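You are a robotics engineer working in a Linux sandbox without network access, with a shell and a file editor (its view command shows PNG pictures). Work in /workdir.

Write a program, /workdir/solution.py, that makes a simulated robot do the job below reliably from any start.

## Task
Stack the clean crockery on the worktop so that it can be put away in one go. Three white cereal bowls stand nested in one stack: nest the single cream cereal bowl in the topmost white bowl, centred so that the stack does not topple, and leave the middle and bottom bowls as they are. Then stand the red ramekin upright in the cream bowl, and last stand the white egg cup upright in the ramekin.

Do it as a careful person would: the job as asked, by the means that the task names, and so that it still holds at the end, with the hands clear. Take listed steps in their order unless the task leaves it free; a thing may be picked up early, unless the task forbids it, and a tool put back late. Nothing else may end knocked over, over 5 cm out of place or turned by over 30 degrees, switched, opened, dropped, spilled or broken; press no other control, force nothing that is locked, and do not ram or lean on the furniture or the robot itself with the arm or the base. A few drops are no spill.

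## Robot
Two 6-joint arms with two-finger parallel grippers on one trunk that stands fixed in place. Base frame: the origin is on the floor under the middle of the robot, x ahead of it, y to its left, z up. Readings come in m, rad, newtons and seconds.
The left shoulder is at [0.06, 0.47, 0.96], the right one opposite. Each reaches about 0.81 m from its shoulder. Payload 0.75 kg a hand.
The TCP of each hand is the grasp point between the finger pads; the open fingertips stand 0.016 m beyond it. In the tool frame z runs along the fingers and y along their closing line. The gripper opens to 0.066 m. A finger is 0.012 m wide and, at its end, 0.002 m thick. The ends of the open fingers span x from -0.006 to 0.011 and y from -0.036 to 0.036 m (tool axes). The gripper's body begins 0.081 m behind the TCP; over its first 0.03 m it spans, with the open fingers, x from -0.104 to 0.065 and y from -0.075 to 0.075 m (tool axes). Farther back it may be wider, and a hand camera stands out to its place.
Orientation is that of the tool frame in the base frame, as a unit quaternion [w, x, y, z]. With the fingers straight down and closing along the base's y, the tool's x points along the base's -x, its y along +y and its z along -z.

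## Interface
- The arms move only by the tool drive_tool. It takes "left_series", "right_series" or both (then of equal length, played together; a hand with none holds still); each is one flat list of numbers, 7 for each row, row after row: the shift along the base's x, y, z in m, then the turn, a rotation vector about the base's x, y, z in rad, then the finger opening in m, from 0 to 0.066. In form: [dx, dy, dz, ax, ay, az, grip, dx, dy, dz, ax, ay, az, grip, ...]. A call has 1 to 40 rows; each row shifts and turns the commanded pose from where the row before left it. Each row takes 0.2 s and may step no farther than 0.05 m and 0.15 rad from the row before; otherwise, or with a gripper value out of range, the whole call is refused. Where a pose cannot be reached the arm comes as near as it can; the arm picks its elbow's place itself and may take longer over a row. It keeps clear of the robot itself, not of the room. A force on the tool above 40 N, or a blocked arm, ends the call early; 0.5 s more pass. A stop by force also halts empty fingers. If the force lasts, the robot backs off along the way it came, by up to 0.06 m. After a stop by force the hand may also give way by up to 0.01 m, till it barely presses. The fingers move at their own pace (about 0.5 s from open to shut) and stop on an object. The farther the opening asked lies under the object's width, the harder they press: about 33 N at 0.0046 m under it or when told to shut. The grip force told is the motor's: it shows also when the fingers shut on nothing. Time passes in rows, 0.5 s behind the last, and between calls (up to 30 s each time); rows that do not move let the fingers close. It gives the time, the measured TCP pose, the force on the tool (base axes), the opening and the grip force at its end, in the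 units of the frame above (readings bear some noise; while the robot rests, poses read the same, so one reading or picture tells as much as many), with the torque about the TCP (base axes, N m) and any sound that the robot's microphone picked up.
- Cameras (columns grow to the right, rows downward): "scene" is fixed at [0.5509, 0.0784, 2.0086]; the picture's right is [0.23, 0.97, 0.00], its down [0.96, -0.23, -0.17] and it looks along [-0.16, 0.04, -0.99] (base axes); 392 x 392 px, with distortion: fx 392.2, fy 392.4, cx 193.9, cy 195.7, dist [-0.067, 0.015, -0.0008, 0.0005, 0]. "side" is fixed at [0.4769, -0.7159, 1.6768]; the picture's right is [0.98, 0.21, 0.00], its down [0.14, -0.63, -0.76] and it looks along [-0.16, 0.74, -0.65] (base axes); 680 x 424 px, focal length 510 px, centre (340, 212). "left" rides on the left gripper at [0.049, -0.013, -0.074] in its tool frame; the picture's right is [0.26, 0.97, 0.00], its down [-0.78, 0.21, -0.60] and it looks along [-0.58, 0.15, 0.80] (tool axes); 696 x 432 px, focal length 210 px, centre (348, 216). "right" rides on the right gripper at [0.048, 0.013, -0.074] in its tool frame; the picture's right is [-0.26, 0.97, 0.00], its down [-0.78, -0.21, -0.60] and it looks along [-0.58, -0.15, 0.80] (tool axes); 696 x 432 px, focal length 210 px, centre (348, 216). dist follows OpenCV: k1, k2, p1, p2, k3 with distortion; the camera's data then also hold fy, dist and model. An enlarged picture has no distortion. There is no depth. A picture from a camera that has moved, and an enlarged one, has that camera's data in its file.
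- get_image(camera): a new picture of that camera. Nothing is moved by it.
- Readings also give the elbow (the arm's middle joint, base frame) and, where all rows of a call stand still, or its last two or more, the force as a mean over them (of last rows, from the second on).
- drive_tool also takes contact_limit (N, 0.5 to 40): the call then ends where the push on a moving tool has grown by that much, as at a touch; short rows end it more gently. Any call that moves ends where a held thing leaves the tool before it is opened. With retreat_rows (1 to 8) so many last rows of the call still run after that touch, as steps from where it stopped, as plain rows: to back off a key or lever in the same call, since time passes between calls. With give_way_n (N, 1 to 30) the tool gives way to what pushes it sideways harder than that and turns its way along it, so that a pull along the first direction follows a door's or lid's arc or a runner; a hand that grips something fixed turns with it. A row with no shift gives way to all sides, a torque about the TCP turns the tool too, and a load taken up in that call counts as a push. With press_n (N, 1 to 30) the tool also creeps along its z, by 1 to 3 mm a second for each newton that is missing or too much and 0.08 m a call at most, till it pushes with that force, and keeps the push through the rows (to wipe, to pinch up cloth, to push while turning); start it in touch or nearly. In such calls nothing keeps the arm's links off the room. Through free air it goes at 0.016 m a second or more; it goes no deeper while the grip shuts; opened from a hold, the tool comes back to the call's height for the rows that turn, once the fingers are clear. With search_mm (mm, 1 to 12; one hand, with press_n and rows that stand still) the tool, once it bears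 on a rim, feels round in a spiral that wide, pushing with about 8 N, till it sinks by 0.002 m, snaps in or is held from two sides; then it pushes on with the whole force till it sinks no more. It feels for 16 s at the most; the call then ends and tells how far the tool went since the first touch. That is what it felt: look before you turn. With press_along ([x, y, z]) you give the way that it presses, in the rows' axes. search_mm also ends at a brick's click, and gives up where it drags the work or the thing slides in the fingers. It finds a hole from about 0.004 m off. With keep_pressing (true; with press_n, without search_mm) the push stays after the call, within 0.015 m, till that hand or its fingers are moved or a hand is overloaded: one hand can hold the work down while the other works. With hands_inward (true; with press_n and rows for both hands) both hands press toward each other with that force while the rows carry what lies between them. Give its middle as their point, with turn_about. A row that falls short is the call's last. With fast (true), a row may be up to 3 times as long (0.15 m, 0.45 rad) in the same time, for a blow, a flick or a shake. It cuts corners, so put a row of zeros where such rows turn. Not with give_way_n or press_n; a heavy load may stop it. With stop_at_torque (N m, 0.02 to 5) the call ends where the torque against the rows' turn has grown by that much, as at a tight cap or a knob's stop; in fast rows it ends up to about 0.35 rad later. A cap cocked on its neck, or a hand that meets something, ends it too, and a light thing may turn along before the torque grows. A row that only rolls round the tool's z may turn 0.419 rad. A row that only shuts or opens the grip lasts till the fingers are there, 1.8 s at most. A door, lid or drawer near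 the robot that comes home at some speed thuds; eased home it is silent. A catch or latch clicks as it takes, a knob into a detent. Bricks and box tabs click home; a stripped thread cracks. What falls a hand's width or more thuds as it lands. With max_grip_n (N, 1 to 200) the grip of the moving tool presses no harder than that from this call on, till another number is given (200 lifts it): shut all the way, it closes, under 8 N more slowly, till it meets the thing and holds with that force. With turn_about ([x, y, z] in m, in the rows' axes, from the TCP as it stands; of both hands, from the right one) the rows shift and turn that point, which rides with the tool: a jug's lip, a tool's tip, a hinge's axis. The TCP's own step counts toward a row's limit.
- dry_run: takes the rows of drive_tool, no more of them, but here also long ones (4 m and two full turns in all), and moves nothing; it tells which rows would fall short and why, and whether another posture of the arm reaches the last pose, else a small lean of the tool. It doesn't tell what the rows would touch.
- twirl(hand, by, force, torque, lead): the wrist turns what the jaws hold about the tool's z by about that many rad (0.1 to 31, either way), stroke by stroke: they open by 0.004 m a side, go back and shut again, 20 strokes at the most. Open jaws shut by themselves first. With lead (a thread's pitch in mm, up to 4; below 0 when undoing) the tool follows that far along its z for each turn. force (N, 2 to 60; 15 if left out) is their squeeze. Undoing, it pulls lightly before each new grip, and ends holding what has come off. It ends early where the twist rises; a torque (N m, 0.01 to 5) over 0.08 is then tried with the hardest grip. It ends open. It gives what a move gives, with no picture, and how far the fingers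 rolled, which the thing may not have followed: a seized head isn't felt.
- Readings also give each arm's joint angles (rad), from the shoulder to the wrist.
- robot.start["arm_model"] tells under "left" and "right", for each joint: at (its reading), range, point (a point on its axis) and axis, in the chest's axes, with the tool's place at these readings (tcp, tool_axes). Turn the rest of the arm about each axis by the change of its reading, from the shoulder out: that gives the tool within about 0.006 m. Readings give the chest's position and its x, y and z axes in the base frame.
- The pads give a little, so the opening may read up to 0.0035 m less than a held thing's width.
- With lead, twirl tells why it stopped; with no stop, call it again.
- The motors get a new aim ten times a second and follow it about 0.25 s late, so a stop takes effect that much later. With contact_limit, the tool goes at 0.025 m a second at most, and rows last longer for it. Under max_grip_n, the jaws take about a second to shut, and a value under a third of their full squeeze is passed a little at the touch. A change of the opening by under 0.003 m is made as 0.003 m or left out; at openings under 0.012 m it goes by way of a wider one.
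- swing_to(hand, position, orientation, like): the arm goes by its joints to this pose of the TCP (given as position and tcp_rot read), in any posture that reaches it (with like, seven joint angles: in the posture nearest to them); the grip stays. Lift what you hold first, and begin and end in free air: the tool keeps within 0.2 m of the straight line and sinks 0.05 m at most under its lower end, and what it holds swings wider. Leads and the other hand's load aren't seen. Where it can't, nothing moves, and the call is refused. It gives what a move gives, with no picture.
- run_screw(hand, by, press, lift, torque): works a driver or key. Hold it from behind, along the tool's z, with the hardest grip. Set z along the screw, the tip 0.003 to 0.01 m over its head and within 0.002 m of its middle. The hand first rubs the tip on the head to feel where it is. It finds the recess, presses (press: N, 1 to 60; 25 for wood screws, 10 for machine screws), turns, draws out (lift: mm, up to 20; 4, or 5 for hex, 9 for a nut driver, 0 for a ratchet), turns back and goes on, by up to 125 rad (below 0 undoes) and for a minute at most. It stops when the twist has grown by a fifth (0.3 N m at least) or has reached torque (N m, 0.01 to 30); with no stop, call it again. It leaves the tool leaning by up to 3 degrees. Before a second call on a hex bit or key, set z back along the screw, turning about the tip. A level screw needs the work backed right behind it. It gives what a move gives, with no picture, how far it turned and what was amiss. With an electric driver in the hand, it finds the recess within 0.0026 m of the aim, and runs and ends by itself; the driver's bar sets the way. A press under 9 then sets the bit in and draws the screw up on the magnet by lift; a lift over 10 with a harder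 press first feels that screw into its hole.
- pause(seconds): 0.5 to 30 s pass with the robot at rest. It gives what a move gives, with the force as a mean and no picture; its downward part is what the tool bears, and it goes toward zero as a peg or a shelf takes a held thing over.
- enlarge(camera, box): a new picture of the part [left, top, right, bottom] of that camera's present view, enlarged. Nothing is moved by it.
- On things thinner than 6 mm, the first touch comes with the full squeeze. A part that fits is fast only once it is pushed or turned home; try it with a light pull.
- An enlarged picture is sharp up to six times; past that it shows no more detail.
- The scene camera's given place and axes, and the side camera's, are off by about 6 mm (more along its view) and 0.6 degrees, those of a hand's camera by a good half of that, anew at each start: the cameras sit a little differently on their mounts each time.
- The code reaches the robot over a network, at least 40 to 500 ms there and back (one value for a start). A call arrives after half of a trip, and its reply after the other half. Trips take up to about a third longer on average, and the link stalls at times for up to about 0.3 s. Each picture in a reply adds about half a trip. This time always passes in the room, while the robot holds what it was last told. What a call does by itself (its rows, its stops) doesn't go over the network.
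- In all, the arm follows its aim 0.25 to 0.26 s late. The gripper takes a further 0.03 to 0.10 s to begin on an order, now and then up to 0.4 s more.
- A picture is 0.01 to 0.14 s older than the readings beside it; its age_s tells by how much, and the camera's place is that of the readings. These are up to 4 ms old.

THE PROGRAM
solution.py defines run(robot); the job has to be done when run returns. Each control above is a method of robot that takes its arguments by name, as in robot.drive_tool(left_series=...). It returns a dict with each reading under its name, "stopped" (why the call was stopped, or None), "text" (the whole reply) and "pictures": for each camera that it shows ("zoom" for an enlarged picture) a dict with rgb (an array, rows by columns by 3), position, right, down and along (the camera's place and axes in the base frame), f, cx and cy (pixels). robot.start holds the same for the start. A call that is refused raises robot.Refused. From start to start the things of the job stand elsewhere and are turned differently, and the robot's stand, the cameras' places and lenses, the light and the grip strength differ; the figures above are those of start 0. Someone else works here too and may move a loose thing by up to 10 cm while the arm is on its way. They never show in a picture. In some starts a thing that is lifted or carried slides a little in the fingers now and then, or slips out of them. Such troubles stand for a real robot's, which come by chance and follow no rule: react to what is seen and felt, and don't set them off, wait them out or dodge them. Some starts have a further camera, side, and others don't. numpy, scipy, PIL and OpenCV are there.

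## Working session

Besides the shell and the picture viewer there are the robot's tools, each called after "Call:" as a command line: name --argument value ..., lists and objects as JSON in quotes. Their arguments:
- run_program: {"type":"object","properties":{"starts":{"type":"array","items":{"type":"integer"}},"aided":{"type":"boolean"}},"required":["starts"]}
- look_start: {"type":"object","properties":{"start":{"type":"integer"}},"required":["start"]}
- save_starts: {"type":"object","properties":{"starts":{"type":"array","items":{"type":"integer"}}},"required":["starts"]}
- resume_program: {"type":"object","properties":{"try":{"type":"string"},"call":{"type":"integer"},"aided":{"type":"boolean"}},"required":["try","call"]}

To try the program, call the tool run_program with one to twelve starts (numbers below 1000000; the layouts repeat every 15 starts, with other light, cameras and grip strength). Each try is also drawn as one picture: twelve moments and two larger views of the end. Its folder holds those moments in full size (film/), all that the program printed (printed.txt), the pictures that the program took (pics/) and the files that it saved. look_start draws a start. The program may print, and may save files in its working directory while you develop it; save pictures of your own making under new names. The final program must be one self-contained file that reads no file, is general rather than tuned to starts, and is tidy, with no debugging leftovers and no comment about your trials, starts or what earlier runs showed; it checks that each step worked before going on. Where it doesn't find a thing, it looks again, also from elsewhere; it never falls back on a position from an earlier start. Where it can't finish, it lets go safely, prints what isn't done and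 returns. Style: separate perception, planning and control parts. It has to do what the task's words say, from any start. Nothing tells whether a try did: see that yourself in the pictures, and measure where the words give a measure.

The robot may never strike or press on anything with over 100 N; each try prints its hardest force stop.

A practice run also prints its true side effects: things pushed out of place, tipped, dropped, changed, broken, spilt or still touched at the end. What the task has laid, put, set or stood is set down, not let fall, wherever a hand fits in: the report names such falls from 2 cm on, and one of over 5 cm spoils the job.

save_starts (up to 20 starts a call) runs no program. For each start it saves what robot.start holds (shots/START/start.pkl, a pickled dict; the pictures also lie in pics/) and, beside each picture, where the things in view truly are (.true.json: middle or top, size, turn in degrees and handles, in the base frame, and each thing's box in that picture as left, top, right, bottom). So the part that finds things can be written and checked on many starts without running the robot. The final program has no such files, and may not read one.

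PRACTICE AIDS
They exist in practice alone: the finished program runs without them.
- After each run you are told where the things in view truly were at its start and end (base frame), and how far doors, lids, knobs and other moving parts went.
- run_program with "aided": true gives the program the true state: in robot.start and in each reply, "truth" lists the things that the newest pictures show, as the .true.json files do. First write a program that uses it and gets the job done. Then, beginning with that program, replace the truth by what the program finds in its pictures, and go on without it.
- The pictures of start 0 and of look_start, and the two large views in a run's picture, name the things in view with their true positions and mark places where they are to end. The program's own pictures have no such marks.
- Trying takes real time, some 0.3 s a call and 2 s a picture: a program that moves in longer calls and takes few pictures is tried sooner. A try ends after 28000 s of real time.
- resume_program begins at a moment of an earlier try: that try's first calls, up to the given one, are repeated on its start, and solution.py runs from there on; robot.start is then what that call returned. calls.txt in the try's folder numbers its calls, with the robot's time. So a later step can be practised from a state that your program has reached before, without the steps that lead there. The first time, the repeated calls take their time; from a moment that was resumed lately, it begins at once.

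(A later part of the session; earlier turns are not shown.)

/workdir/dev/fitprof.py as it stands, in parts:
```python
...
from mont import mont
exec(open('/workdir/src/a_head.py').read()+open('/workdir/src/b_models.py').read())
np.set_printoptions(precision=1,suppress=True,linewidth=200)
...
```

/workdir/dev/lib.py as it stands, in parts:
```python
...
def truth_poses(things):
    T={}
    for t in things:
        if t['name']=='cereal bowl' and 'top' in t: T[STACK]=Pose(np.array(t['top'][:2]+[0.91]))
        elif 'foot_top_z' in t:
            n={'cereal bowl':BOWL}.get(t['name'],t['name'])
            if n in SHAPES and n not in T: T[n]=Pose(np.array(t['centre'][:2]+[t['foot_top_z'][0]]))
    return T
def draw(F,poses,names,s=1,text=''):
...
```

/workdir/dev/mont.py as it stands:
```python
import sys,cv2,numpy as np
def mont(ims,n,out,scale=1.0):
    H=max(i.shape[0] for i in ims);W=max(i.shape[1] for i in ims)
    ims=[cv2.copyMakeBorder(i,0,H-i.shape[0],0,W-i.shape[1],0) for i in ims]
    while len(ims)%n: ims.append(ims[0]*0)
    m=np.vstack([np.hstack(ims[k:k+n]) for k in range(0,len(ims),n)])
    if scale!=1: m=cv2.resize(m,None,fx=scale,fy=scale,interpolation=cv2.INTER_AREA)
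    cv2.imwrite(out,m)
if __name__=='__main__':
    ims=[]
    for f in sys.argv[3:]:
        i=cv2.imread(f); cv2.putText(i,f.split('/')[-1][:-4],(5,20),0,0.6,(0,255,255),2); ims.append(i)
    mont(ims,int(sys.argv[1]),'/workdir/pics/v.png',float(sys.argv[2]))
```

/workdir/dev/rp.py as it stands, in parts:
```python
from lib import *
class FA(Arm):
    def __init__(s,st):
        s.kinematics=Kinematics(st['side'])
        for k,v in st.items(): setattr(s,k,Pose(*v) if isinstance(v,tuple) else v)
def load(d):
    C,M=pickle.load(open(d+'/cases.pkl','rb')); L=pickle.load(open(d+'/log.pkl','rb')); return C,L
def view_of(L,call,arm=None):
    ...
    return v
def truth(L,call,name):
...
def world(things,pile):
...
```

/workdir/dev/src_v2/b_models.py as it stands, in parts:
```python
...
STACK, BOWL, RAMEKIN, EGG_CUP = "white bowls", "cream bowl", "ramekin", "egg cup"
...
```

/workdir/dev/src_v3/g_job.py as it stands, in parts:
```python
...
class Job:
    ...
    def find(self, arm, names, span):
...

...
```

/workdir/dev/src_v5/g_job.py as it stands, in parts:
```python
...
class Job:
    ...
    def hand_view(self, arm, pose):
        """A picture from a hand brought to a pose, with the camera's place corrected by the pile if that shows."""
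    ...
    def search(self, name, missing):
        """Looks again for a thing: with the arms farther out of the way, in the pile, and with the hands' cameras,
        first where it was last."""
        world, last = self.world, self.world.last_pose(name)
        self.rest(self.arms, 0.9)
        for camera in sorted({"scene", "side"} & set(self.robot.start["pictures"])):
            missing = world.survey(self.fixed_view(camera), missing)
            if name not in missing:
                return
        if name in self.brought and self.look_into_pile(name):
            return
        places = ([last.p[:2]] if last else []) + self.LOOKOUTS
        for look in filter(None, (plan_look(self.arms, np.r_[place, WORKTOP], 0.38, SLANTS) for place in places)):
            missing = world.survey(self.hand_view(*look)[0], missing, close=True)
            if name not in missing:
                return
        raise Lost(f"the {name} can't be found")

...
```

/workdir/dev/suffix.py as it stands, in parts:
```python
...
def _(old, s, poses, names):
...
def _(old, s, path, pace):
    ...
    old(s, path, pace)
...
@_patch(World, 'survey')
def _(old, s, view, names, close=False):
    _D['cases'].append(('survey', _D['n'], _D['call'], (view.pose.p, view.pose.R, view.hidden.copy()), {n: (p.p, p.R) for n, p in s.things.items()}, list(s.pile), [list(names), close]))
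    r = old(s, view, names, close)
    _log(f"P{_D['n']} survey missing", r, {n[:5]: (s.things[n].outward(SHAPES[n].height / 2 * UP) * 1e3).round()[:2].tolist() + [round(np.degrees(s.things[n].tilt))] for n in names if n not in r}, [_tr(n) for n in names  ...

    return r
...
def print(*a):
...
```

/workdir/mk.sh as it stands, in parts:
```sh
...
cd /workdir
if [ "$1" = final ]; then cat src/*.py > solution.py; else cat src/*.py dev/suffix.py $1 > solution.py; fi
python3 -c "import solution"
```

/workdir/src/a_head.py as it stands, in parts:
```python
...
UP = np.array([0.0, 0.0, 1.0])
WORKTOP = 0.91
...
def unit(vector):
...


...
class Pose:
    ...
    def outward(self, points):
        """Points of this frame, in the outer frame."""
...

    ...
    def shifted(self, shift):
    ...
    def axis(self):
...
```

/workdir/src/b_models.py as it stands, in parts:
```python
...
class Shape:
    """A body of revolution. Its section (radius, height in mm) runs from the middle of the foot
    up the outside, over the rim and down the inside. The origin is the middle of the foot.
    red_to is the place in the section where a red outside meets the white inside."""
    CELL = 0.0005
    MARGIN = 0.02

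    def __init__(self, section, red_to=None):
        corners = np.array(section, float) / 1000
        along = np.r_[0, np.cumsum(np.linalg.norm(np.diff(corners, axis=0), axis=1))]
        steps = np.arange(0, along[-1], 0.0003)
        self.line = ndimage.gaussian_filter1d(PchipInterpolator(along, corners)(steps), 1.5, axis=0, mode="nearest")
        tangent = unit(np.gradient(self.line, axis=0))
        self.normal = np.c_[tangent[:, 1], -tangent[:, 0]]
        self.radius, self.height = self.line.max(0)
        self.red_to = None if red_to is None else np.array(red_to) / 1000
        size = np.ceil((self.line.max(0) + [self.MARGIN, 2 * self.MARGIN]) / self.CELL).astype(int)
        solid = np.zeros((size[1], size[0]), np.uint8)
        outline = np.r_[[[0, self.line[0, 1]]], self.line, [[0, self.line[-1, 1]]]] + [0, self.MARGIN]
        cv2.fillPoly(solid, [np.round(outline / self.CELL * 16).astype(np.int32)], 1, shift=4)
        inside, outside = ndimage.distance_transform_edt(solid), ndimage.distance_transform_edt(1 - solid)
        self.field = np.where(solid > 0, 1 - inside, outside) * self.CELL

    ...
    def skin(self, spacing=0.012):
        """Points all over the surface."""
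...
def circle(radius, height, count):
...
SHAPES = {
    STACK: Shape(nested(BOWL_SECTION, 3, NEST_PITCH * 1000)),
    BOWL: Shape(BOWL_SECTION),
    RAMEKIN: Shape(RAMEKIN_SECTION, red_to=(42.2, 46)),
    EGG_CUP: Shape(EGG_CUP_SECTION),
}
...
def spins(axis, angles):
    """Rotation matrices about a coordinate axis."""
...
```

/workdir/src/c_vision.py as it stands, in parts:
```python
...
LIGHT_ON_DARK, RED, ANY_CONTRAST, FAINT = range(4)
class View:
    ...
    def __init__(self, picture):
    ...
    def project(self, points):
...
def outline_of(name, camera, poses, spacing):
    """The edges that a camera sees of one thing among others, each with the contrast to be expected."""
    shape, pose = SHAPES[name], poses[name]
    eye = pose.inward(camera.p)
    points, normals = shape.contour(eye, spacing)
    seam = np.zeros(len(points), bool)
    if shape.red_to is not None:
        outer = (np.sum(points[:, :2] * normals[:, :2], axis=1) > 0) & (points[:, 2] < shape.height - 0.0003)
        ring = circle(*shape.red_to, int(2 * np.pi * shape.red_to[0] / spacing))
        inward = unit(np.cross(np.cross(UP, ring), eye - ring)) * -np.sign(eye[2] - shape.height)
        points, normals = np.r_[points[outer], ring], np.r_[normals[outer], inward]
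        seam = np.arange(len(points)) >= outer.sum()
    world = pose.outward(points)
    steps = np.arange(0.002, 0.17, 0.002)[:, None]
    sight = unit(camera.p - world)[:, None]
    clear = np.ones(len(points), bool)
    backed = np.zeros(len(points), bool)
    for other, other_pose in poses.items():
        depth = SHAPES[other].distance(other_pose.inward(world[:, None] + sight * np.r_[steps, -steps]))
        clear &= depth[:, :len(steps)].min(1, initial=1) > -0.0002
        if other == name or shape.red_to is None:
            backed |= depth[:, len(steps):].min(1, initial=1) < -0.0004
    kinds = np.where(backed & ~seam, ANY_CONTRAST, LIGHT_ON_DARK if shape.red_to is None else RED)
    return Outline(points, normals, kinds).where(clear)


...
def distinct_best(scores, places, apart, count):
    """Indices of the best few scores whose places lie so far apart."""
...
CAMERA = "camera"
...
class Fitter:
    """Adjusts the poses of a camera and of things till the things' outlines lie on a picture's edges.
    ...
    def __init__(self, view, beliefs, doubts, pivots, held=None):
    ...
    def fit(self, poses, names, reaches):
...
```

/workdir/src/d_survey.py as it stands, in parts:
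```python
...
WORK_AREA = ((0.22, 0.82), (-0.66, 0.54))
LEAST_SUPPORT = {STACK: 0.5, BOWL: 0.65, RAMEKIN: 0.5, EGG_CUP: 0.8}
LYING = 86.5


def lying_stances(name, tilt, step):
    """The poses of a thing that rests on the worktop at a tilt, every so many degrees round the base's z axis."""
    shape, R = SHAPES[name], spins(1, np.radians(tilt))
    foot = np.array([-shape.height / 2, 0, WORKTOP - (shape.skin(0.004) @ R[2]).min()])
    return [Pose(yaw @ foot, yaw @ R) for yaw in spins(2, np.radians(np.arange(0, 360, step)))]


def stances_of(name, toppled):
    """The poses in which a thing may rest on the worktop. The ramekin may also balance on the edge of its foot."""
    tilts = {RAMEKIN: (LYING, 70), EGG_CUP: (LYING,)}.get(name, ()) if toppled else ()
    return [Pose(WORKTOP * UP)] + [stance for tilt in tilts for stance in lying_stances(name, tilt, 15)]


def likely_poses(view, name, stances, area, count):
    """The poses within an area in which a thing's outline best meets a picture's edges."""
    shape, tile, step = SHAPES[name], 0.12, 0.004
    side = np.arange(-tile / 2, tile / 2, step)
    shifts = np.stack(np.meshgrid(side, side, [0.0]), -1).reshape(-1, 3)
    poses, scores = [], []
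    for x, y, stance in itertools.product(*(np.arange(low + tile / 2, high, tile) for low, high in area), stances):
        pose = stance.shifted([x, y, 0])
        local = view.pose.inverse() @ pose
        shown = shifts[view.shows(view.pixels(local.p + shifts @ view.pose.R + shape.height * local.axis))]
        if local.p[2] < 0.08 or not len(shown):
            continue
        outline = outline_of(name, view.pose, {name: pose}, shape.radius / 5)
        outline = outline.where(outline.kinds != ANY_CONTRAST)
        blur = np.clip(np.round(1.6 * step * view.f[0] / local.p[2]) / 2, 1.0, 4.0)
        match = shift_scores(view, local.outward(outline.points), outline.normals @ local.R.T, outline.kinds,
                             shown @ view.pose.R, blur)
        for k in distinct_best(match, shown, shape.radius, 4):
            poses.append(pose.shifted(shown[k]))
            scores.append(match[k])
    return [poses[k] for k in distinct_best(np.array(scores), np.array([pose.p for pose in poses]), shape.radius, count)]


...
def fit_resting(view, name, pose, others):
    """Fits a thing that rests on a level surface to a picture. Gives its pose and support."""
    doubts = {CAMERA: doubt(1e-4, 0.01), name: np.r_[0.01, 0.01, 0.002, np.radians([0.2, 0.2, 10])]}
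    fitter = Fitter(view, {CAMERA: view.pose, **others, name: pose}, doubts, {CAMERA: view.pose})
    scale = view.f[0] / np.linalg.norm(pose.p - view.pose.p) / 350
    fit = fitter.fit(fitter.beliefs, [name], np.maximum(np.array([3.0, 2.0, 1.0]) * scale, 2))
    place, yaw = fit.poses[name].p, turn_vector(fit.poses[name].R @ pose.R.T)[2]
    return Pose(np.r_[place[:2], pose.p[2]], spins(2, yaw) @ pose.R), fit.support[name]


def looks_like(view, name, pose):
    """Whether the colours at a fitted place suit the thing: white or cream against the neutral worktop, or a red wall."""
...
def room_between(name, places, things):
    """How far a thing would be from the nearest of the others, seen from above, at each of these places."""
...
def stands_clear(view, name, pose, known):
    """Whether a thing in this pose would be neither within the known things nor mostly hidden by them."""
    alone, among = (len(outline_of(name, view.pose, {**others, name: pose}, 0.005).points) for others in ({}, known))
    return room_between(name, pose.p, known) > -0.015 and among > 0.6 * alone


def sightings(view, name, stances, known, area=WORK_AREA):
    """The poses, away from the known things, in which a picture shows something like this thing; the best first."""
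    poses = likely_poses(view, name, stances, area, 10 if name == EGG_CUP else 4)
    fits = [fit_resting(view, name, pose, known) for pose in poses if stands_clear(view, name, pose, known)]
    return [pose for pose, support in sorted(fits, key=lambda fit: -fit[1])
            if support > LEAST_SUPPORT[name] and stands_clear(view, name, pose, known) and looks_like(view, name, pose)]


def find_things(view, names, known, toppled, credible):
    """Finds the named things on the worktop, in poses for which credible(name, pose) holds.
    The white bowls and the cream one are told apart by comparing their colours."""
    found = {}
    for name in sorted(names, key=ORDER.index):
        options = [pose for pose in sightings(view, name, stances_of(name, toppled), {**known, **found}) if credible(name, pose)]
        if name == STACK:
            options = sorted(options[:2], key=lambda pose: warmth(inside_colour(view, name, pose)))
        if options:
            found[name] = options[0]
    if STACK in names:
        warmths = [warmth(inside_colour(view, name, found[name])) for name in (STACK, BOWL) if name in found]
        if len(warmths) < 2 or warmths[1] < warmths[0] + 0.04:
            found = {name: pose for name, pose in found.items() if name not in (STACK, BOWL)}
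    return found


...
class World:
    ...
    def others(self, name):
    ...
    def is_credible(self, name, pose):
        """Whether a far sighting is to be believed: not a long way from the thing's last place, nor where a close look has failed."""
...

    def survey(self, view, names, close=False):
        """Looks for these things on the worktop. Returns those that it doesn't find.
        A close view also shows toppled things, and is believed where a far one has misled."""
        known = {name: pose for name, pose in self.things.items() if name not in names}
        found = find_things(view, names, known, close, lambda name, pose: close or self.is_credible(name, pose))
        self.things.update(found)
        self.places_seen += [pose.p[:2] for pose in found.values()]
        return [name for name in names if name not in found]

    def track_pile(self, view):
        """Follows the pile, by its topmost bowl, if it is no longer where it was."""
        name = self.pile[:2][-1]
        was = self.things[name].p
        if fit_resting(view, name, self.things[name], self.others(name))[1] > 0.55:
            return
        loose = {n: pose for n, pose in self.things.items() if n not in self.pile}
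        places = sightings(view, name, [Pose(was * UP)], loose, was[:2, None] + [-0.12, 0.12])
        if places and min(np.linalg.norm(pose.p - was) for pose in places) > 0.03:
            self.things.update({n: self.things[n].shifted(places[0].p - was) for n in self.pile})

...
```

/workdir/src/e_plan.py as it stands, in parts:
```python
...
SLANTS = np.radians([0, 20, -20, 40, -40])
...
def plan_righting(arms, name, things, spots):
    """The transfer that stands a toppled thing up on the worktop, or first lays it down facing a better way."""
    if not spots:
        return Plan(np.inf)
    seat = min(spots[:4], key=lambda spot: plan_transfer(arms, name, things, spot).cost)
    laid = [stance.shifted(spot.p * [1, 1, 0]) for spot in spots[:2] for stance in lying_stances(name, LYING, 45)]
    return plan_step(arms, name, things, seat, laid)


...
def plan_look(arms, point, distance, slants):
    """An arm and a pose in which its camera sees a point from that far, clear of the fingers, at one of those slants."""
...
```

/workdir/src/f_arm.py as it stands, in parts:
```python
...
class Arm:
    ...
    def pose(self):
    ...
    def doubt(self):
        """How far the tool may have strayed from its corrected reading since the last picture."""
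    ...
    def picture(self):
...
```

View /workdir/pics/v.png

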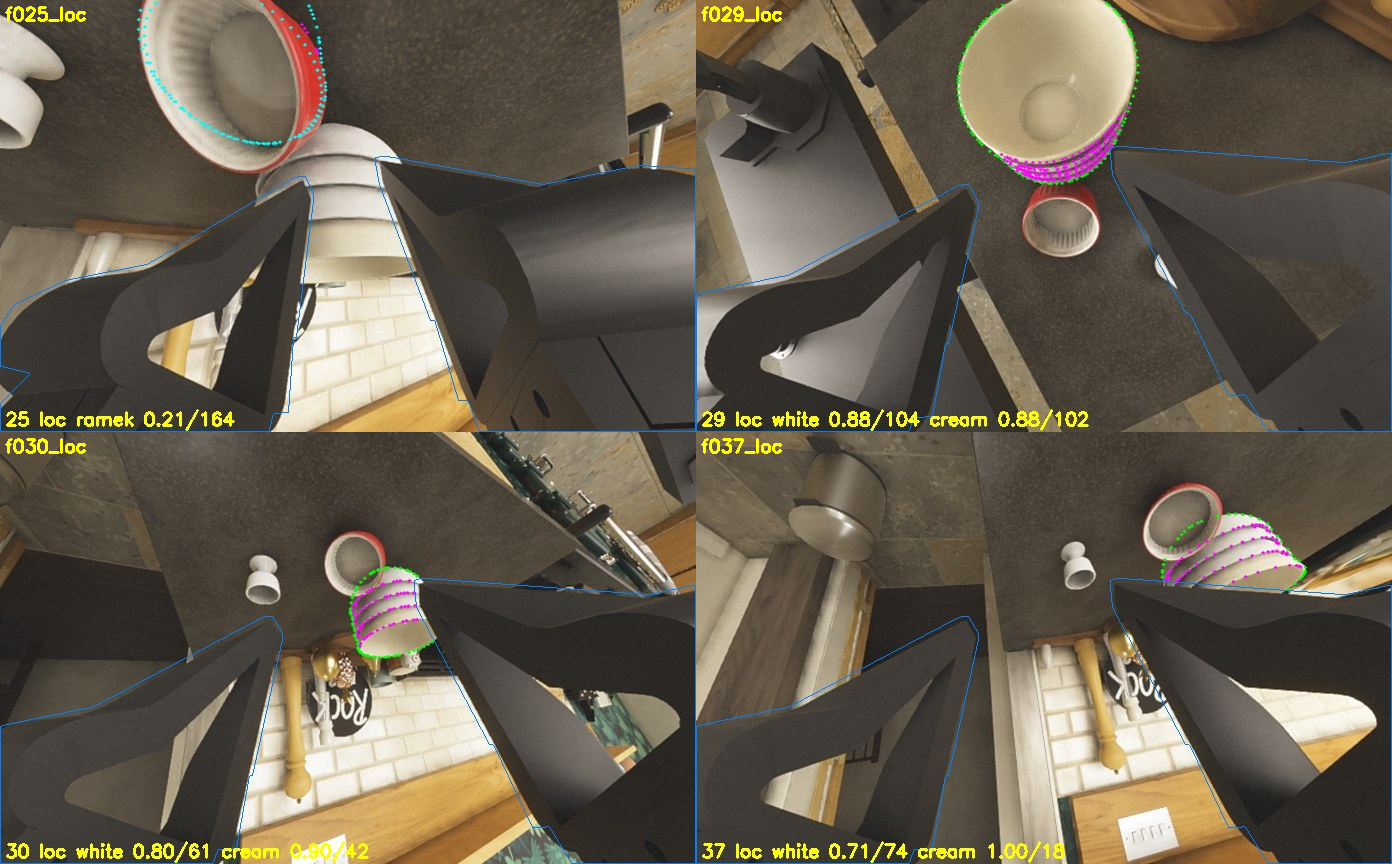

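```bash
cd /workdir; cat > /tmp/e5.py <<'E'
def sub(f,a,b):
    s=open(f).read(); assert s.count(a)==1,(f,a,s.count(a)); open(f,'w').write(s.replace(a,b))
f='src/d_survey.py'
s=open(f).read()
i=s.index('LYING = 86.5'); j=s.index('def likely_poses')
s=s[:i]+'''LYING = 86.5
RESTING_TILTS = {STACK: (), BOWL: (15, 30, 45), RAMEKIN: (18, 35, 52, 70, LYING), EGG_CUP: (LYING,)}


def rested(name, pose):
    """The pose after the thing is raised or lowered till it touches the worktop."""
    return pose.shifted((WORKTOP - pose.outward(SHAPES[name].skin(0.004))[:, 2].min()) * UP)


def is_propped(pose):
    """Whether a thing neither stands nor lies flat."""
    return 5 < np.degrees(pose.tilt) < LYING - 3


def tilted_stances(name, tilt, step):
    """The poses of a thing that rests on the worktop at a tilt, every so many degrees round the base's z axis."""
    R = spins(1, np.radians(tilt))
    first = rested(name, Pose(-SHAPES[name].height / 2 * R[:, 2], R))
    return [Pose(np.zeros(3), yaw) @ first for yaw in spins(2, np.radians(np.arange(0, 360, step)))]


'''+s[j:]
open(f,'w').write(s)
sub(f,'''def likely_poses(view, name, stances, area, count):
''','''def likely_poses(view, name, stances, area):
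''')
sub(f,'''    return [poses[k] for k in distinct_best(np.array(scores), np.array([pose.p for pose in poses]), shape.radius, count)]
''','''    places = np.array([np.r_[pose.p, shape.radius * pose.axis] for pose in poses])
    return [poses[k] for k in distinct_best(np.array(scores), places, shape.radius, 10 if name == EGG_CUP else 4)]
''')
sub(f,'''    """Fits a thing that rests on a level surface to a picture. Gives its pose and support."""
    doubts = {CAMERA: doubt(1e-4, 0.01), name: np.r_[0.01, 0.01, 0.002, np.radians([0.2, 0.2, 10])]}
''','''    """Fits a thing that rests on a level surface to a picture. Gives its pose and support.
    The tilt of a propped thing is fitted too; for that freedom its support counts less."""
    height, tilt = (0.006, 10.0) if is_propped(pose) else (0.002, 0.2)
    doubts = {CAMERA: doubt(1e-4, 0.01), name: np.r_[0.01, 0.01, height, np.radians([tilt, tilt, 10])]}
''')
sub(f,'''    place, yaw = fit.poses[name].p,''','''    if is_propped(pose):
        return rested(name, fit.poses[name]), fit.support[name] - 0.1
    place, yaw = fit.poses[name].p,''')
sub(f,'''    return room_between(name, pose.p, known) > -0.015 and among > 0.6 * alone
''','''    return room_between(name, pose.outward(SHAPES[name].height / 2 * UP), known) > -0.02 and among > 0.6 * alone
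''')
sub(f,'''def sightings(view, name, stances, known, area=WORK_AREA):
    """The poses, away from the known things, in which a picture shows something like this thing; the best first."""
    poses = likely_poses(view, name, stances, area, 10 if name == EGG_CUP else 4)
''','''def sightings(view, name, poses, known):
    """Those of the poses, once fitted, in which a picture shows this thing clear of the known ones; the best first."""
''')
sub(f,'''def find_things(view, names, known, toppled, credible):
    """Finds the named things on the worktop, in poses for which credible(name, pose) holds.
    The white bowls and the cream one are told apart by comparing their colours."""
''','''def find_things(view, names, known, focus, credible):
    """Finds the named things on the worktop, in poses for which credible(name, pose) holds: upright anywhere,
    and tilted about the focus, if there is one. The white bowls and the cream one are told apart by their colours."""
''')
sub(f,'''        options = [pose for pose in sightings(view, name, stances_of(name, toppled), {**known, **found}) if credible(name, pose)]
''','''        poses = likely_poses(view, name, [Pose(WORKTOP * UP)], WORK_AREA)
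        if focus is not None:
            stances = [stance for tilt in RESTING_TILTS[name] for stance in tilted_stances(name, tilt, 15)]
            poses += likely_poses(view, name, stances, square_about(focus, 0.18))
        options = [pose for pose in sightings(view, name, poses, {**known, **found}) if credible(name, pose)]
''')
sub(f,'''def likely_poses(''','''def square_about(place, half):
    return place[:2, None] + [-half, half]


def likely_poses(''')
sub(f,'''    def survey(self, view, names, close=False):
        """Looks for these things on the worktop. Returns those that it doesn't find.
        A close view also shows toppled things, and is believed where a far one has misled."""
        known = {name: pose for name, pose in self.things.items() if name not in names}
        found = find_things(view, names, known, close, lambda name, pose: close or self.is_credible(name, pose))
''','''    def survey(self, view, names, focus=None):
        """Looks for these things on the worktop. Returns those that it doesn't find.
        A close view, aimed at a focus, also shows tilted things there, and is believed where a far one has misled."""
        known = {name: pose for name, pose in self.things.items() if name not in names}
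        found = find_things(view, names, known, focus, lambda name, pose: focus is not None or self.is_credible(name, pose))
''')
sub(f,'''        places = sightings(view, name, [Pose(was * UP)], loose, was[:2, None] + [-0.12, 0.12])
''','''        places = sightings(view, name, likely_poses(view, name, [Pose(was * UP)], square_about(was, 0.12)), loose)
''')
sub('src/e_plan.py','lying_stances(name, LYING, 45)','tilted_stances(name, LYING, 45)')
sub('src/g_job.py','''        places = ([last.p[:2]] if last else []) + self.LOOKOUTS
        for look in filter(None, (plan_look(self.arms, np.r_[place, WORKTOP], 0.38, SLANTS) for place in places)):
            missing = world.survey(self.hand_view(*look)[0], missing, close=True)
            if name not in missing:
                return
''','''        for place in ([last.p[:2]] if last else []) + self.LOOKOUTS:
            focus = np.r_[place, WORKTOP]
            look = plan_look(self.arms, focus, 0.38, SLANTS)
            if look:
                missing = world.survey(self.hand_view(*look)[0], missing, focus)
            if name not in missing:
                return
''')
sub('dev/suffix.py','def _(old, s, view, names, close=False):','def _(old, s, view, names, close=None):')
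E
python3 /tmp/e5.py; ./mk.sh; cat > dev/t38.py <<'E'
# replay close surveys
from rp import *
import os
for d in sorted(glob.glob('/workdir/runs/01[0-9]*'))[int(sys.argv[1])::2]:
    if not os.path.exists(d+'/cases.pkl') or (len(sys.argv)>2 and sys.argv[2] not in d): continue
    C,L=load(d); n=0
    for kind,i,call,st,things,pile,a in C:
        if kind!='survey' or a[1] is False or a[1] is None: continue
        n+=1
        if n>5: break
        v=view_of(L,call); v.pose=Pose(st[0],st[1]); v.hidden=st[2]; W=world(things,pile); name=a[0][0]
        ray=v.pose.R@np.array([0,-np.tan(0.5),1.]); t=truth(L,call,name)
        if isinstance(a[1],np.ndarray): focus=a[1]
        elif t: focus=np.array(t['centre'])+[0.05,-0.05,0]
        else: focus=v.pose.p+ray*(WORKTOP-v.pose.p[2])/ray[2]
        t0=time.time(); S=[]; old=fit_resting
        def fr(*x):
            r=old(*x); S.append(r); return r
        fit_resting=fr; miss=W.survey(v,[name],focus); fit_resting=old
        s=''
        if not miss:
            p=W.things[name]; s=f"{p.outward(SHAPES[name].height/2*UP)*1e3} tilt {np.degrees(p.tilt):.0f} sup {[x[1] for x in S if x[0] is p][0]:.2f}"
        print(os.path.basename(d),i,name,s or 'MISS best %.2f'%max([x[1] for x in S]+[0]),'| true',t and (np.array(t['centre'])*1e3,t['tilt']),'stack',(things[STACK][0]-truth_poses(L[0][2]['truth'])[STACK].p)[:2]*1e3,'%.0fs'%(time.time()-t0),flush=True)
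E
cd dev; export OMP_NUM_THREADS=1 OPENBLAS_NUM_THREADS=1
(timeout 570 python3 t38.py 0 > /tmp/a.txt 2>&1 &  timeout 570 python3 t38.py 1 > /tmp/b.txt 2>&1; wait); sort /tmp/a.txt /tmp/b.txt | sed 's/array//g'
```

```text
                                                                                                       ~~~~~~~~~~~~~~~~~~~~~~~~~~~~~~^^^
                                                                                                       ~~~~~~~~~~~~~~~~~~~~~~~~~~~~~~^^^
    p=W.things[name]; s=f"{p.outward(SHAPES[name].height/2*UP)*1e3} tilt {np.degrees(p.tilt):.0f} sup {[x[1] for x in S if x[0] is p][0]:.2f}"
    p=W.things[name]; s=f"{p.outward(SHAPES[name].height/2*UP)*1e3} tilt {np.degrees(p.tilt):.0f} sup {[x[1] for x in S if x[0] is p][0]:.2f}"
  File "/workdir/dev/t38.py", line 22, in <module>
  File "/workdir/dev/t38.py", line 22, in <module>
IndexError: list index out of range
IndexError: list index out of range
Traceback (most recent call last):
Traceback (most recent call last):
```

```bash
cd /workdir/dev; sed -i 's/fit_resting=fr; miss=W.survey(v,\[name\],focus); fit_resting=old/lib.fit_resting=fr; miss=W.survey(v,[name],focus); lib.fit_resting=old/; s/^import os/import os,lib/' t38.py; export OMP_NUM_THREADS=1 OPENBLAS_NUM_THREADS=1
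(timeout 570 python3 t38.py 0 > /tmp/a.txt 2>&1 &  timeout 570 python3 t38.py 1 > /tmp/b.txt 2>&1; wait); sort /tmp/a.txt /tmp/b.txt | sed 's/array//g'
```

```text
010_start12 43 egg cup [572.5 -67.8 932.9] tilt 86 sup 0.96 | true (([580., -71., 933.]), 86) stack [-11.   -1.3] 4s
011_start12 46 egg cup [617.4 -33.4 932.9] tilt 86 sup 0.83 | true (([593., -47., 933.]), 86) stack [-11.   -1.3] 3s
011_start12 51 egg cup [616.7 -33.2 932.9] tilt 86 sup 0.83 | true (([593., -47., 933.]), 86) stack [-11.   -1.3] 3s
011_start12 52 egg cup [581.2 -48.9 932.9] tilt 86 sup 1.00 | true (([593., -47., 933.]), 86) stack [-11.   -1.3] 4s
011_start12 53 egg cup [580.7 -48.2 932.9] tilt 86 sup 1.00 | true (([593., -47., 933.]), 86) stack [-11.   -1.3] 3s
012_start10 68 ramekin [ 388.7 -315.6  953.8] tilt 86 sup 0.58 | true (([ 400., -319.,  956.]), 70) stack [ 7.7 -5.5] 9s
012_start10 69 ramekin MISS best 0.70 | true (([ 400., -319.,  956.]), 70) stack [ 7.7 -5.5] 6s
012_start10 73 ramekin MISS best 0.49 | true (([ 400., -319.,  956.]), 70) stack [ 7.7 -5.5] 10s
012_start10 74 ramekin MISS best 0.34 | true (([ 400., -319.,  956.]), 70) stack [ 7.7 -5.5] 6s
012_start12 42 egg cup [ 473.8 -177.3  932.9] tilt 86 sup 0.99 | true (([ 484., -178.,  933.]), 86) stack [-10.9  -1.3] 4s
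012_start12 43 egg cup MISS best 0.41 | true (([ 484., -178.,  933.]), 86) stack [-10.9  -1.3] 3s
012_start12 44 egg cup MISS best 0.79 | true (([ 484., -178.,  933.]), 86) stack [-10.9  -1.3] 3s
012_start12 45 egg cup MISS best 0.62 | true (([ 484., -178.,  933.]), 86) stack [-10.9  -1.3] 2s
012_start12 46 egg cup [ 469.5 -179.7  932.9] tilt 86 sup 0.98 | true (([ 484., -178.,  933.]), 86) stack [-10.9  -1.3] 4s
012_start4 40 egg cup [ 498.3 -291.7  932.9] tilt 86 sup 0.98 | true (([ 496., -286.,  933.]), 87) stack [ 5.  -0.3] 4s
012_start4 46 egg cup [ 502.5 -296.8  932.9] tilt 86 sup 0.90 | true (([ 496., -286.,  933.]), 87) stack [ 5.  -0.3] 3s
012_start4 47 egg cup MISS best 0.64 | true (([ 496., -286.,  933.]), 87) stack [ 5.  -0.3] 2s
012_start4 48 egg cup MISS best 0.67 | true (([ 496., -286.,  933.]), 87) stack [ 5.  -0.3] 2s
012_start4 49 egg cup MISS best 0.74 | true (([ 496., -286.,  933.]), 87) stack [ 5.  -0.3] 2s
014_start10 69 egg cup [ 668.9 -439.5  932.9] tilt 86 sup 0.96 | true (([ 664., -428.,  933.]), 86) stack [ 7.7 -5.5] 4s
014_start12 40 egg cup [ 542.9 -186.9  932.9] tilt 86 sup 0.95 | true (([ 555., -185.,  933.]), 86) stack [-10.9  -1.3] 4s
014_start12 46 egg cup [ 538.2 -188.9  932.9] tilt 86 sup 1.00 | true (([ 555., -185.,  933.]), 86) stack [-10.9  -1.3] 4s
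014_start12 52 egg cup [ 535.1 -191.7  932.9] tilt 86 sup 1.00 | true (([ 555., -185.,  933.]), 86) stack [-10.9  -1.3] 4s
014_start12 58 egg cup [ 531.6 -194.   932.9] tilt 86 sup 1.00 | true (([ 555., -185.,  933.]), 86) stack [-10.9  -1.3] 4s
014_start12 64 egg cup [ 528.4 -197.9  932.9] tilt 86 sup 1.00 | true (([ 555., -185.,  933.]), 86) stack [-10.9  -1.3] 4s
014_start4 45 egg cup MISS best 0.88 | true (([ 535., -329.,  933.]), 86) stack [ 5.  -0.3] 1s
014_start4 46 egg cup [ 537.6 -335.5  932.9] tilt 86 sup 0.94 | true (([ 535., -329.,  933.]), 86) stack [ 5.  -0.3] 4s
015_start12 70 egg cup [ 529.1 -227.6  932.9] tilt 86 sup 1.00 | true (([ 541., -227.,  933.]), 86) stack [-10.9  -1.3] 4s
015_start2 57 egg cup [ 596.  -254.8  932.9] tilt 86 sup 0.98 | true (([ 612., -258.,  933.]), 86) stack [-11.   7.] 4s
015_start2 68 egg cup [349.2   5.1 932.9] tilt 86 sup 0.99 | true (([363.,   1., 933.]), 86) stack [-11.   7.] 5s
015_start5 63 egg cup [ 518.1 -181.2  932.9] tilt 86 sup 0.99 | true (([ 530., -194.,  933.]), 86) stack [-10.7  14.4] 4s
016_start2 44 ramekin [ 493.6 -352.   953.8] tilt 86 sup 0.76 | true (([ 506., -360.,  953.]), 88) stack [-10.9   7. ] 14s
017_start12 30 ramekin [ 335.4 -225.8  953.8] tilt 86 sup 0.81 | true (([ 356., -227.,  953.]), 88) stack [-10.9  -1.3] 13s
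017_start5 30 ramekin [ 384.9 -269.2  953.8] tilt 86 sup 0.68 | true (([ 389., -286.,  954.]), 87) stack [-10.7  14.4] 12s
017_start6 110 egg cup MISS best 0.55 | true None stack [-8.7  9. ] 4s
017_start6 111 egg cup MISS best 0.49 | true (([  7988., -30100., -60030.]), 168) stack [-8.7  9. ] 1s
017_start6 112 egg cup MISS best 0.67 | true None stack [-8.7  9. ] 4s
017_start6 113 egg cup MISS best 0.58 | true None stack [-8.7  9. ] 3s
017_start6 71 ramekin MISS best 0.47 | true (([ 524., -330.,  953.]), 87) stack [-8.7  9. ] 13s
019_start101 30 ramekin [ 492.  -137.3  953.2] tilt 38 sup 0.70 | true (([ 473., -129.,  953.]), 39) stack [18. -9.] 13s
019_start101 36 ramekin MISS best 0.22 | true (([ 473., -129.,  953.]), 39) stack [18. -9.] 1s
019_start101 37 ramekin [ 493.  -138.2  953.8] tilt 86 sup 0.77 | true (([ 473., -129.,  953.]), 39) stack [18. -9.] 11s
019_start101 42 ramekin [ 488.5 -139.   953.3] tilt 39 sup 0.70 | true (([ 473., -129.,  953.]), 39) stack [18. -9.] 13s
019_start101 48 ramekin [ 488.9 -140.4  953.8] tilt 86 sup 0.71 | true (([ 473., -129.,  953.]), 39) stack [18. -9.] 14s
```

```bash
cd /workdir/dev; cat > t39.py <<'E'
from rp import *
import lib,os
ims=[]
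for d,idx in (('012_start10',68),('012_start10',69),('017_start6',71),('019_start101',37),('019_start101',48),('017_start5',30)):
    C,L=load('/workdir/runs/'+d)
    for kind,i,call,st,things,pile,a in C:
        if kind!='survey' or i!=idx: continue
        v=view_of(L,call); v.pose=Pose(st[0],st[1]); v.hidden=st[2]; W=world(things,pile); name=a[0][0]
        t=truth(L,call,name); focus=np.array(t['centre'])+[0.05,-0.05,0]
        S=[]; old=lib.fit_resting
        def fr(*x):
            r=old(*x); S.append((x[2],)+r); return r
        lib.fit_resting=fr; miss=W.survey(v,[name],focus); lib.fit_resting=old
        print(d,i,'true',np.array(t['centre'])*1e3,t['tilt'])
        for p0,p,s in S:
            if s>0.4: print('   from',round(np.degrees(p0.tilt)),p.outward(0.023*UP)*1e3,round(np.degrees(p.tilt)),'%.2f'%s,looks_like(v,name,p),stands_clear(v,name,p,W.others(name)))
        p=max(S,key=lambda x:x[2])[1] if miss else W.things[name]
        poses={CAMERA:v.pose,**W.things,name:p}; F=Fitter(v,poses,{},{CAMERA:v.pose})
        im=draw(F,poses,[name],3); c=(v.project(p.outward(0.023*UP))*3).astype(int); im=cv2.copyMakeBorder(im,220,220,220,220,0)[c[1]:c[1]+440,c[0]:c[0]+440]; ims.append(im)
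cv2.imwrite('/workdir/pics/v.png',np.vstack([np.hstack(ims[:3]),np.hstack(ims[3:])]))
E
python3 t39.py
```

```text
012_start10 68 true [ 400. -319.  956.] 70
   from 0 [648.7 344.7 933. ] 0 0.41 True True
   from 86 [ 397.9 -324.5  953.8] 86 0.46 True True
   from 86 [ 388.8 -315.6  953.8] 86 0.58 True True
   from 86 [ 386.8 -332.5  953.8] 86 0.51 True True
012_start10 69 true [ 400. -319.  956.] 70
   from 86 [ 274.6 -292.8  953.8] 86 0.70 False True
017_start6 71 true [ 524. -330.  953.] 87
   from 0 [558.5 529.3 933. ] 0 0.46 True True
   from 86 [ 511.6 -317.9  953.8] 86 0.47 True True
019_start101 37 true [ 473. -129.  953.] 39
   from 0 [677.3 527.6 933. ] 0 0.47 True True
   from 52 [ 495.8 -137.9  956.4] 52 0.68 True True
   from 86 [ 493.  -138.2  953.8] 86 0.77 True True
019_start101 48 true [ 473. -129.  953.] 39
   from 0 [806.6   0.7 933. ] 0 0.46 False True
   from 86 [ 488.9 -140.4  953.8] 86 0.71 True True
   from 35 [ 488.4 -139.3  952.8] 37 0.62 True True
   from 70 [ 491.4 -142.3  957.1] 71 0.41 True True
017_start5 30 true [ 389. -286.  954.] 87
   from 86 [ 384.9 -269.3  953.8] 86 0.68 True TrueTraceback (most recent call last):
  File "/workdir/dev/t39.py", line 20, in <module>
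    cv2.imwrite('/workdir/pics/v.png',np.vstack([np.hstack(ims[:3]),np.hstack(ims[3:])]))
                                                 ~~~~~~~~~^^^^^^^^^
    return _nx.concatenate(arrs, 1, dtype=dtype, casting=casting)
           ~~~~~~~~~~~~~~~^^^^^^^^^^^^^^^^^^^^^^^^^^^^^^^^^^^^^^^
ValueError: all the input array dimensions except for the concatenation axis must match exactly, but along dimension 0, the array at index 0 has size 0 and the array at index 1 has size 440
```

View /workdir/pics/v.png

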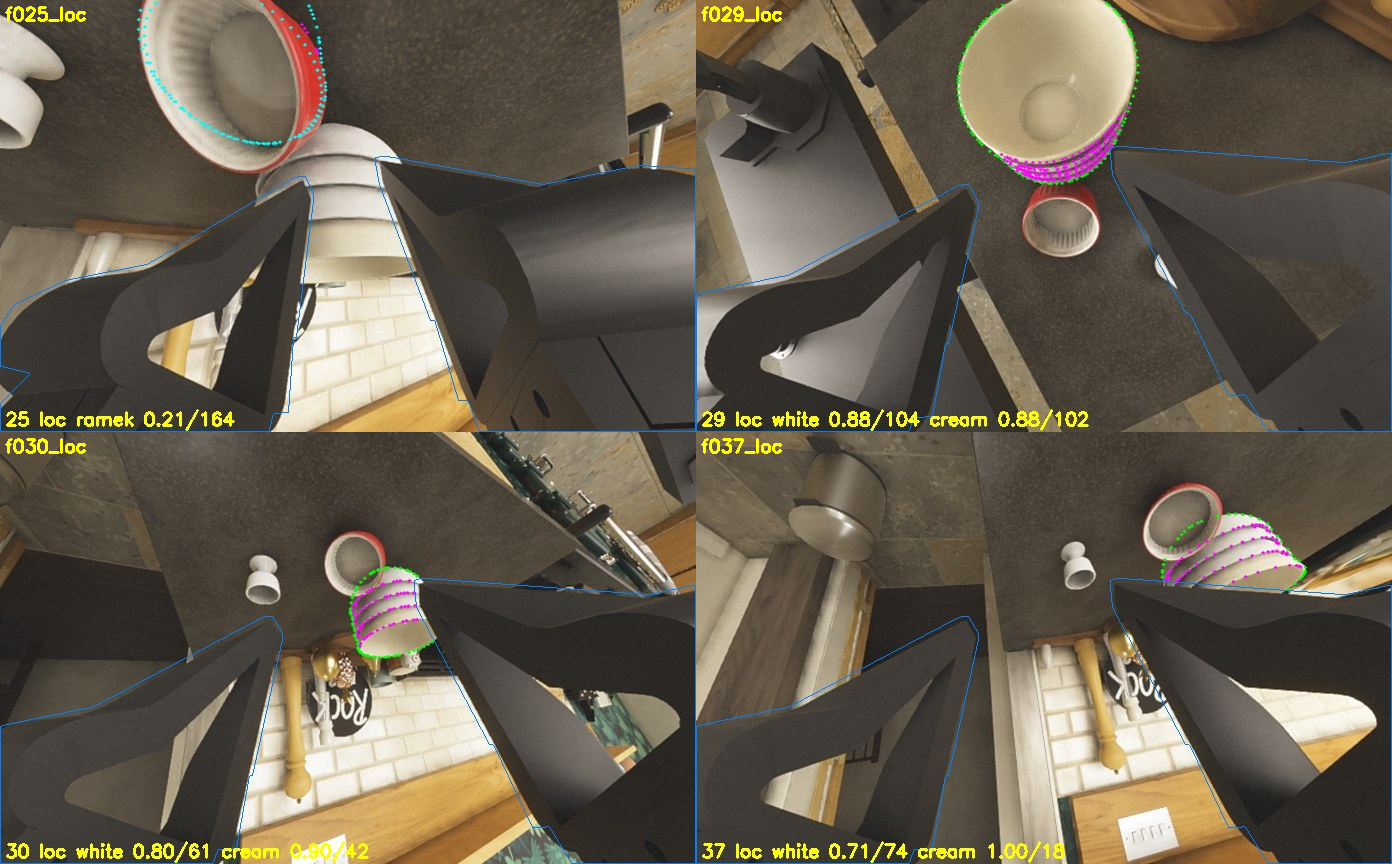

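```bash
cd /workdir/dev; sed -i 's/c=(v.project(p.outward(0.023\*UP))\*3).astype(int);/c=(np.clip(v.project(np.array(t["centre"])),0,v.size-1)*3).astype(int);/' t39.py; python3 t39.py > /dev/null
```

```text
(no output)
```

View /workdir/pics/v.png

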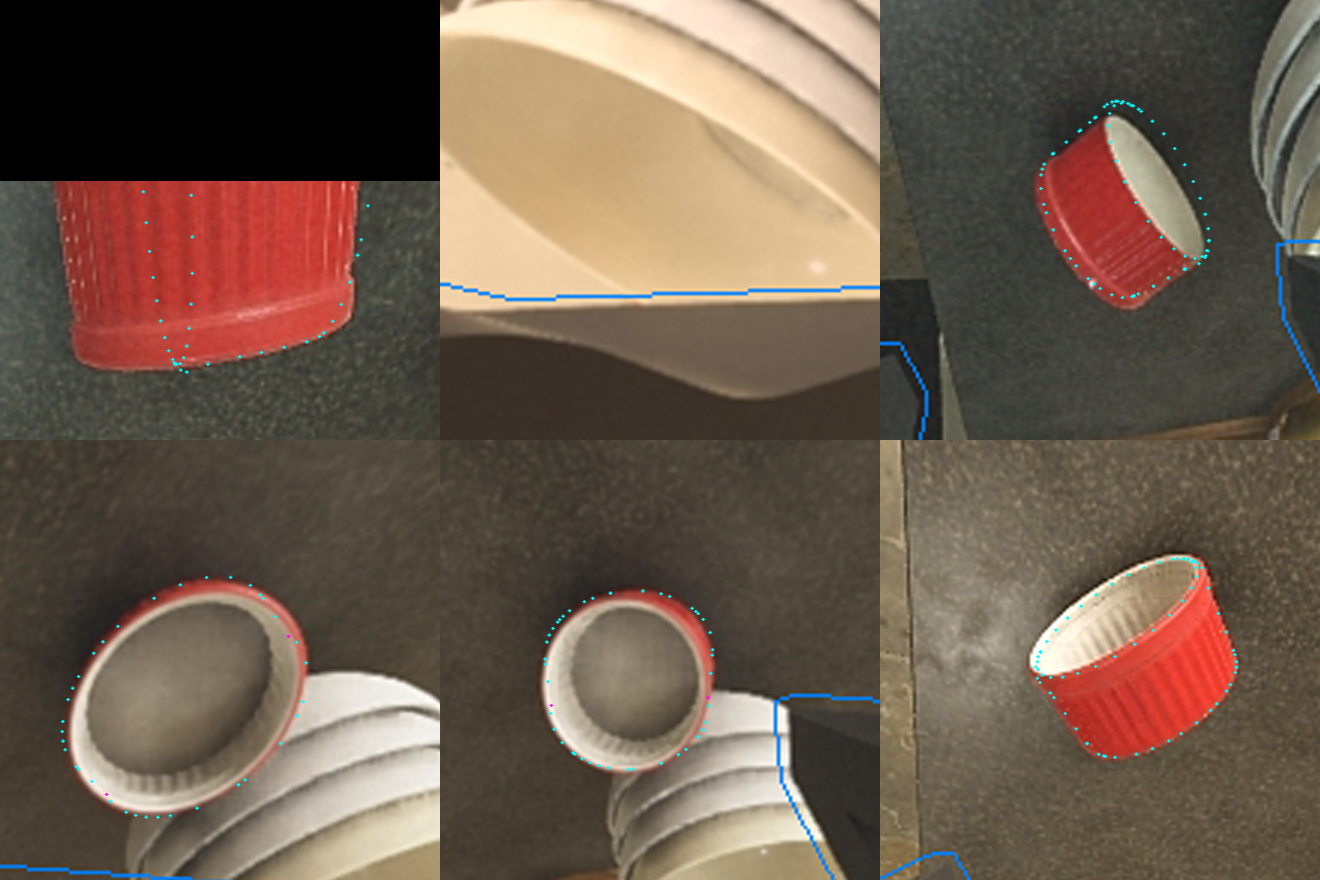

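```bash
cd /workdir; cat > /tmp/e6.py <<'E'
def sub(f,a,b):
    s=open(f).read(); assert s.count(a)==1,(f,a,s.count(a)); open(f,'w').write(s.replace(a,b))
f='src/b_models.py'
sub(f,'''    red_to is the place in the section where a red outside meets the white inside."""''','''    red gives the two places in the section between which it is red: from the white underside to the white inside."""''')
sub(f,'def __init__(self, section, red_to=None):','def __init__(self, section, red=()):')
sub(f,'''        self.red_to = None if red_to is None else np.array(red_to) / 1000
''','''        self.red = [(r / 1000, z / 1000) for r, z in red]
''')
sub(f,'red_to=(42.2, 46))','red=[(39.3, 0), (42.2, 46)])')
f='src/c_vision.py'
sub(f,'''    if shape.red_to is not None:
        outer = (np.sum(points[:, :2] * normals[:, :2], axis=1) > 0) & (points[:, 2] < shape.height - 0.0003)
        ring = circle(*shape.red_to, int(2 * np.pi * shape.red_to[0] / spacing))
        inward = unit(np.cross(np.cross(UP, ring), eye - ring)) * -np.sign(eye[2] - shape.height)
''','''    if shape.red:
        outer = (np.sum(points[:, :2] * normals[:, :2], axis=1) > 0) & (points[:, 2] < shape.height - 0.0003)
        ring = np.concatenate([circle(r, z, int(2 * np.pi * r / spacing)) for r, z in shape.red if z > 0 or eye[2] < 0])
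        inward = unit(np.cross(np.cross(UP, ring), eye - ring)) * -np.sign(eye[2] - ring[:, 2:])
''')
sub(f,'if other == name or shape.red_to is None:','if other == name or not shape.red:')
sub(f,'LIGHT_ON_DARK if shape.red_to is None else RED','RED if shape.red else LIGHT_ON_DARK')
E
python3 /tmp/e6.py; ./mk.sh; grep -n red_to src/*.py dev/suffix.py dev/hook*.py; cd dev; sed -i "s/(('012_start10',68),('012_start10',69),/(('012_start10',73),('016_start2',44),/" t39.py; python3 t39.py
```

```text
012_start10 73 true [ 400. -319.  956.] 70
   from 0 [671.3 326.1 933. ] 0 0.41 True True
   from 0 [ 788.3 -112.8  933. ] 0 0.49 False True
   from 86 [ 398.9 -323.7  953.8] 86 0.49 True True
016_start2 44 true [ 506. -360.  953.] 88
   from 0 [639.7 495.5 933. ] 0 0.43 True True
   from 86 [ 493.5 -352.   953.8] 86 0.76 True True
   from 86 [ 490.4 -352.3  953.8] 86 0.42 True True
017_start6 71 true [ 524. -330.  953.] 87
   from 0 [558.5 529.3 933. ] 0 0.46 True True
   from 86 [ 511.6 -317.9  953.8] 86 0.47 True True
   from 86 [ 517.8 -319.4  953.8] 86 0.61 True True
019_start101 37 true [ 473. -129.  953.] 39
   from 0 [677.3 527.6 933. ] 0 0.47 True True
   from 52 [ 495.8 -137.9  956.4] 52 0.68 True True
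   from 86 [ 494.3 -136.3  953.8] 86 0.55 True True
019_start101 48 true [ 473. -129.  953.] 39
   from 0 [806.6   0.7 933. ] 0 0.46 False True
   from 35 [ 488.4 -139.3  952.8] 37 0.62 True True
   from 52 [ 492.2 -142.   956.2] 50 0.48 True True
   from 86 [ 490.3 -132.3  953.8] 86 0.41 True True
017_start5 30 true [ 389. -286.  954.] 87
   from 86 [ 384.9 -269.3  953.8] 86 0.68 True True
```

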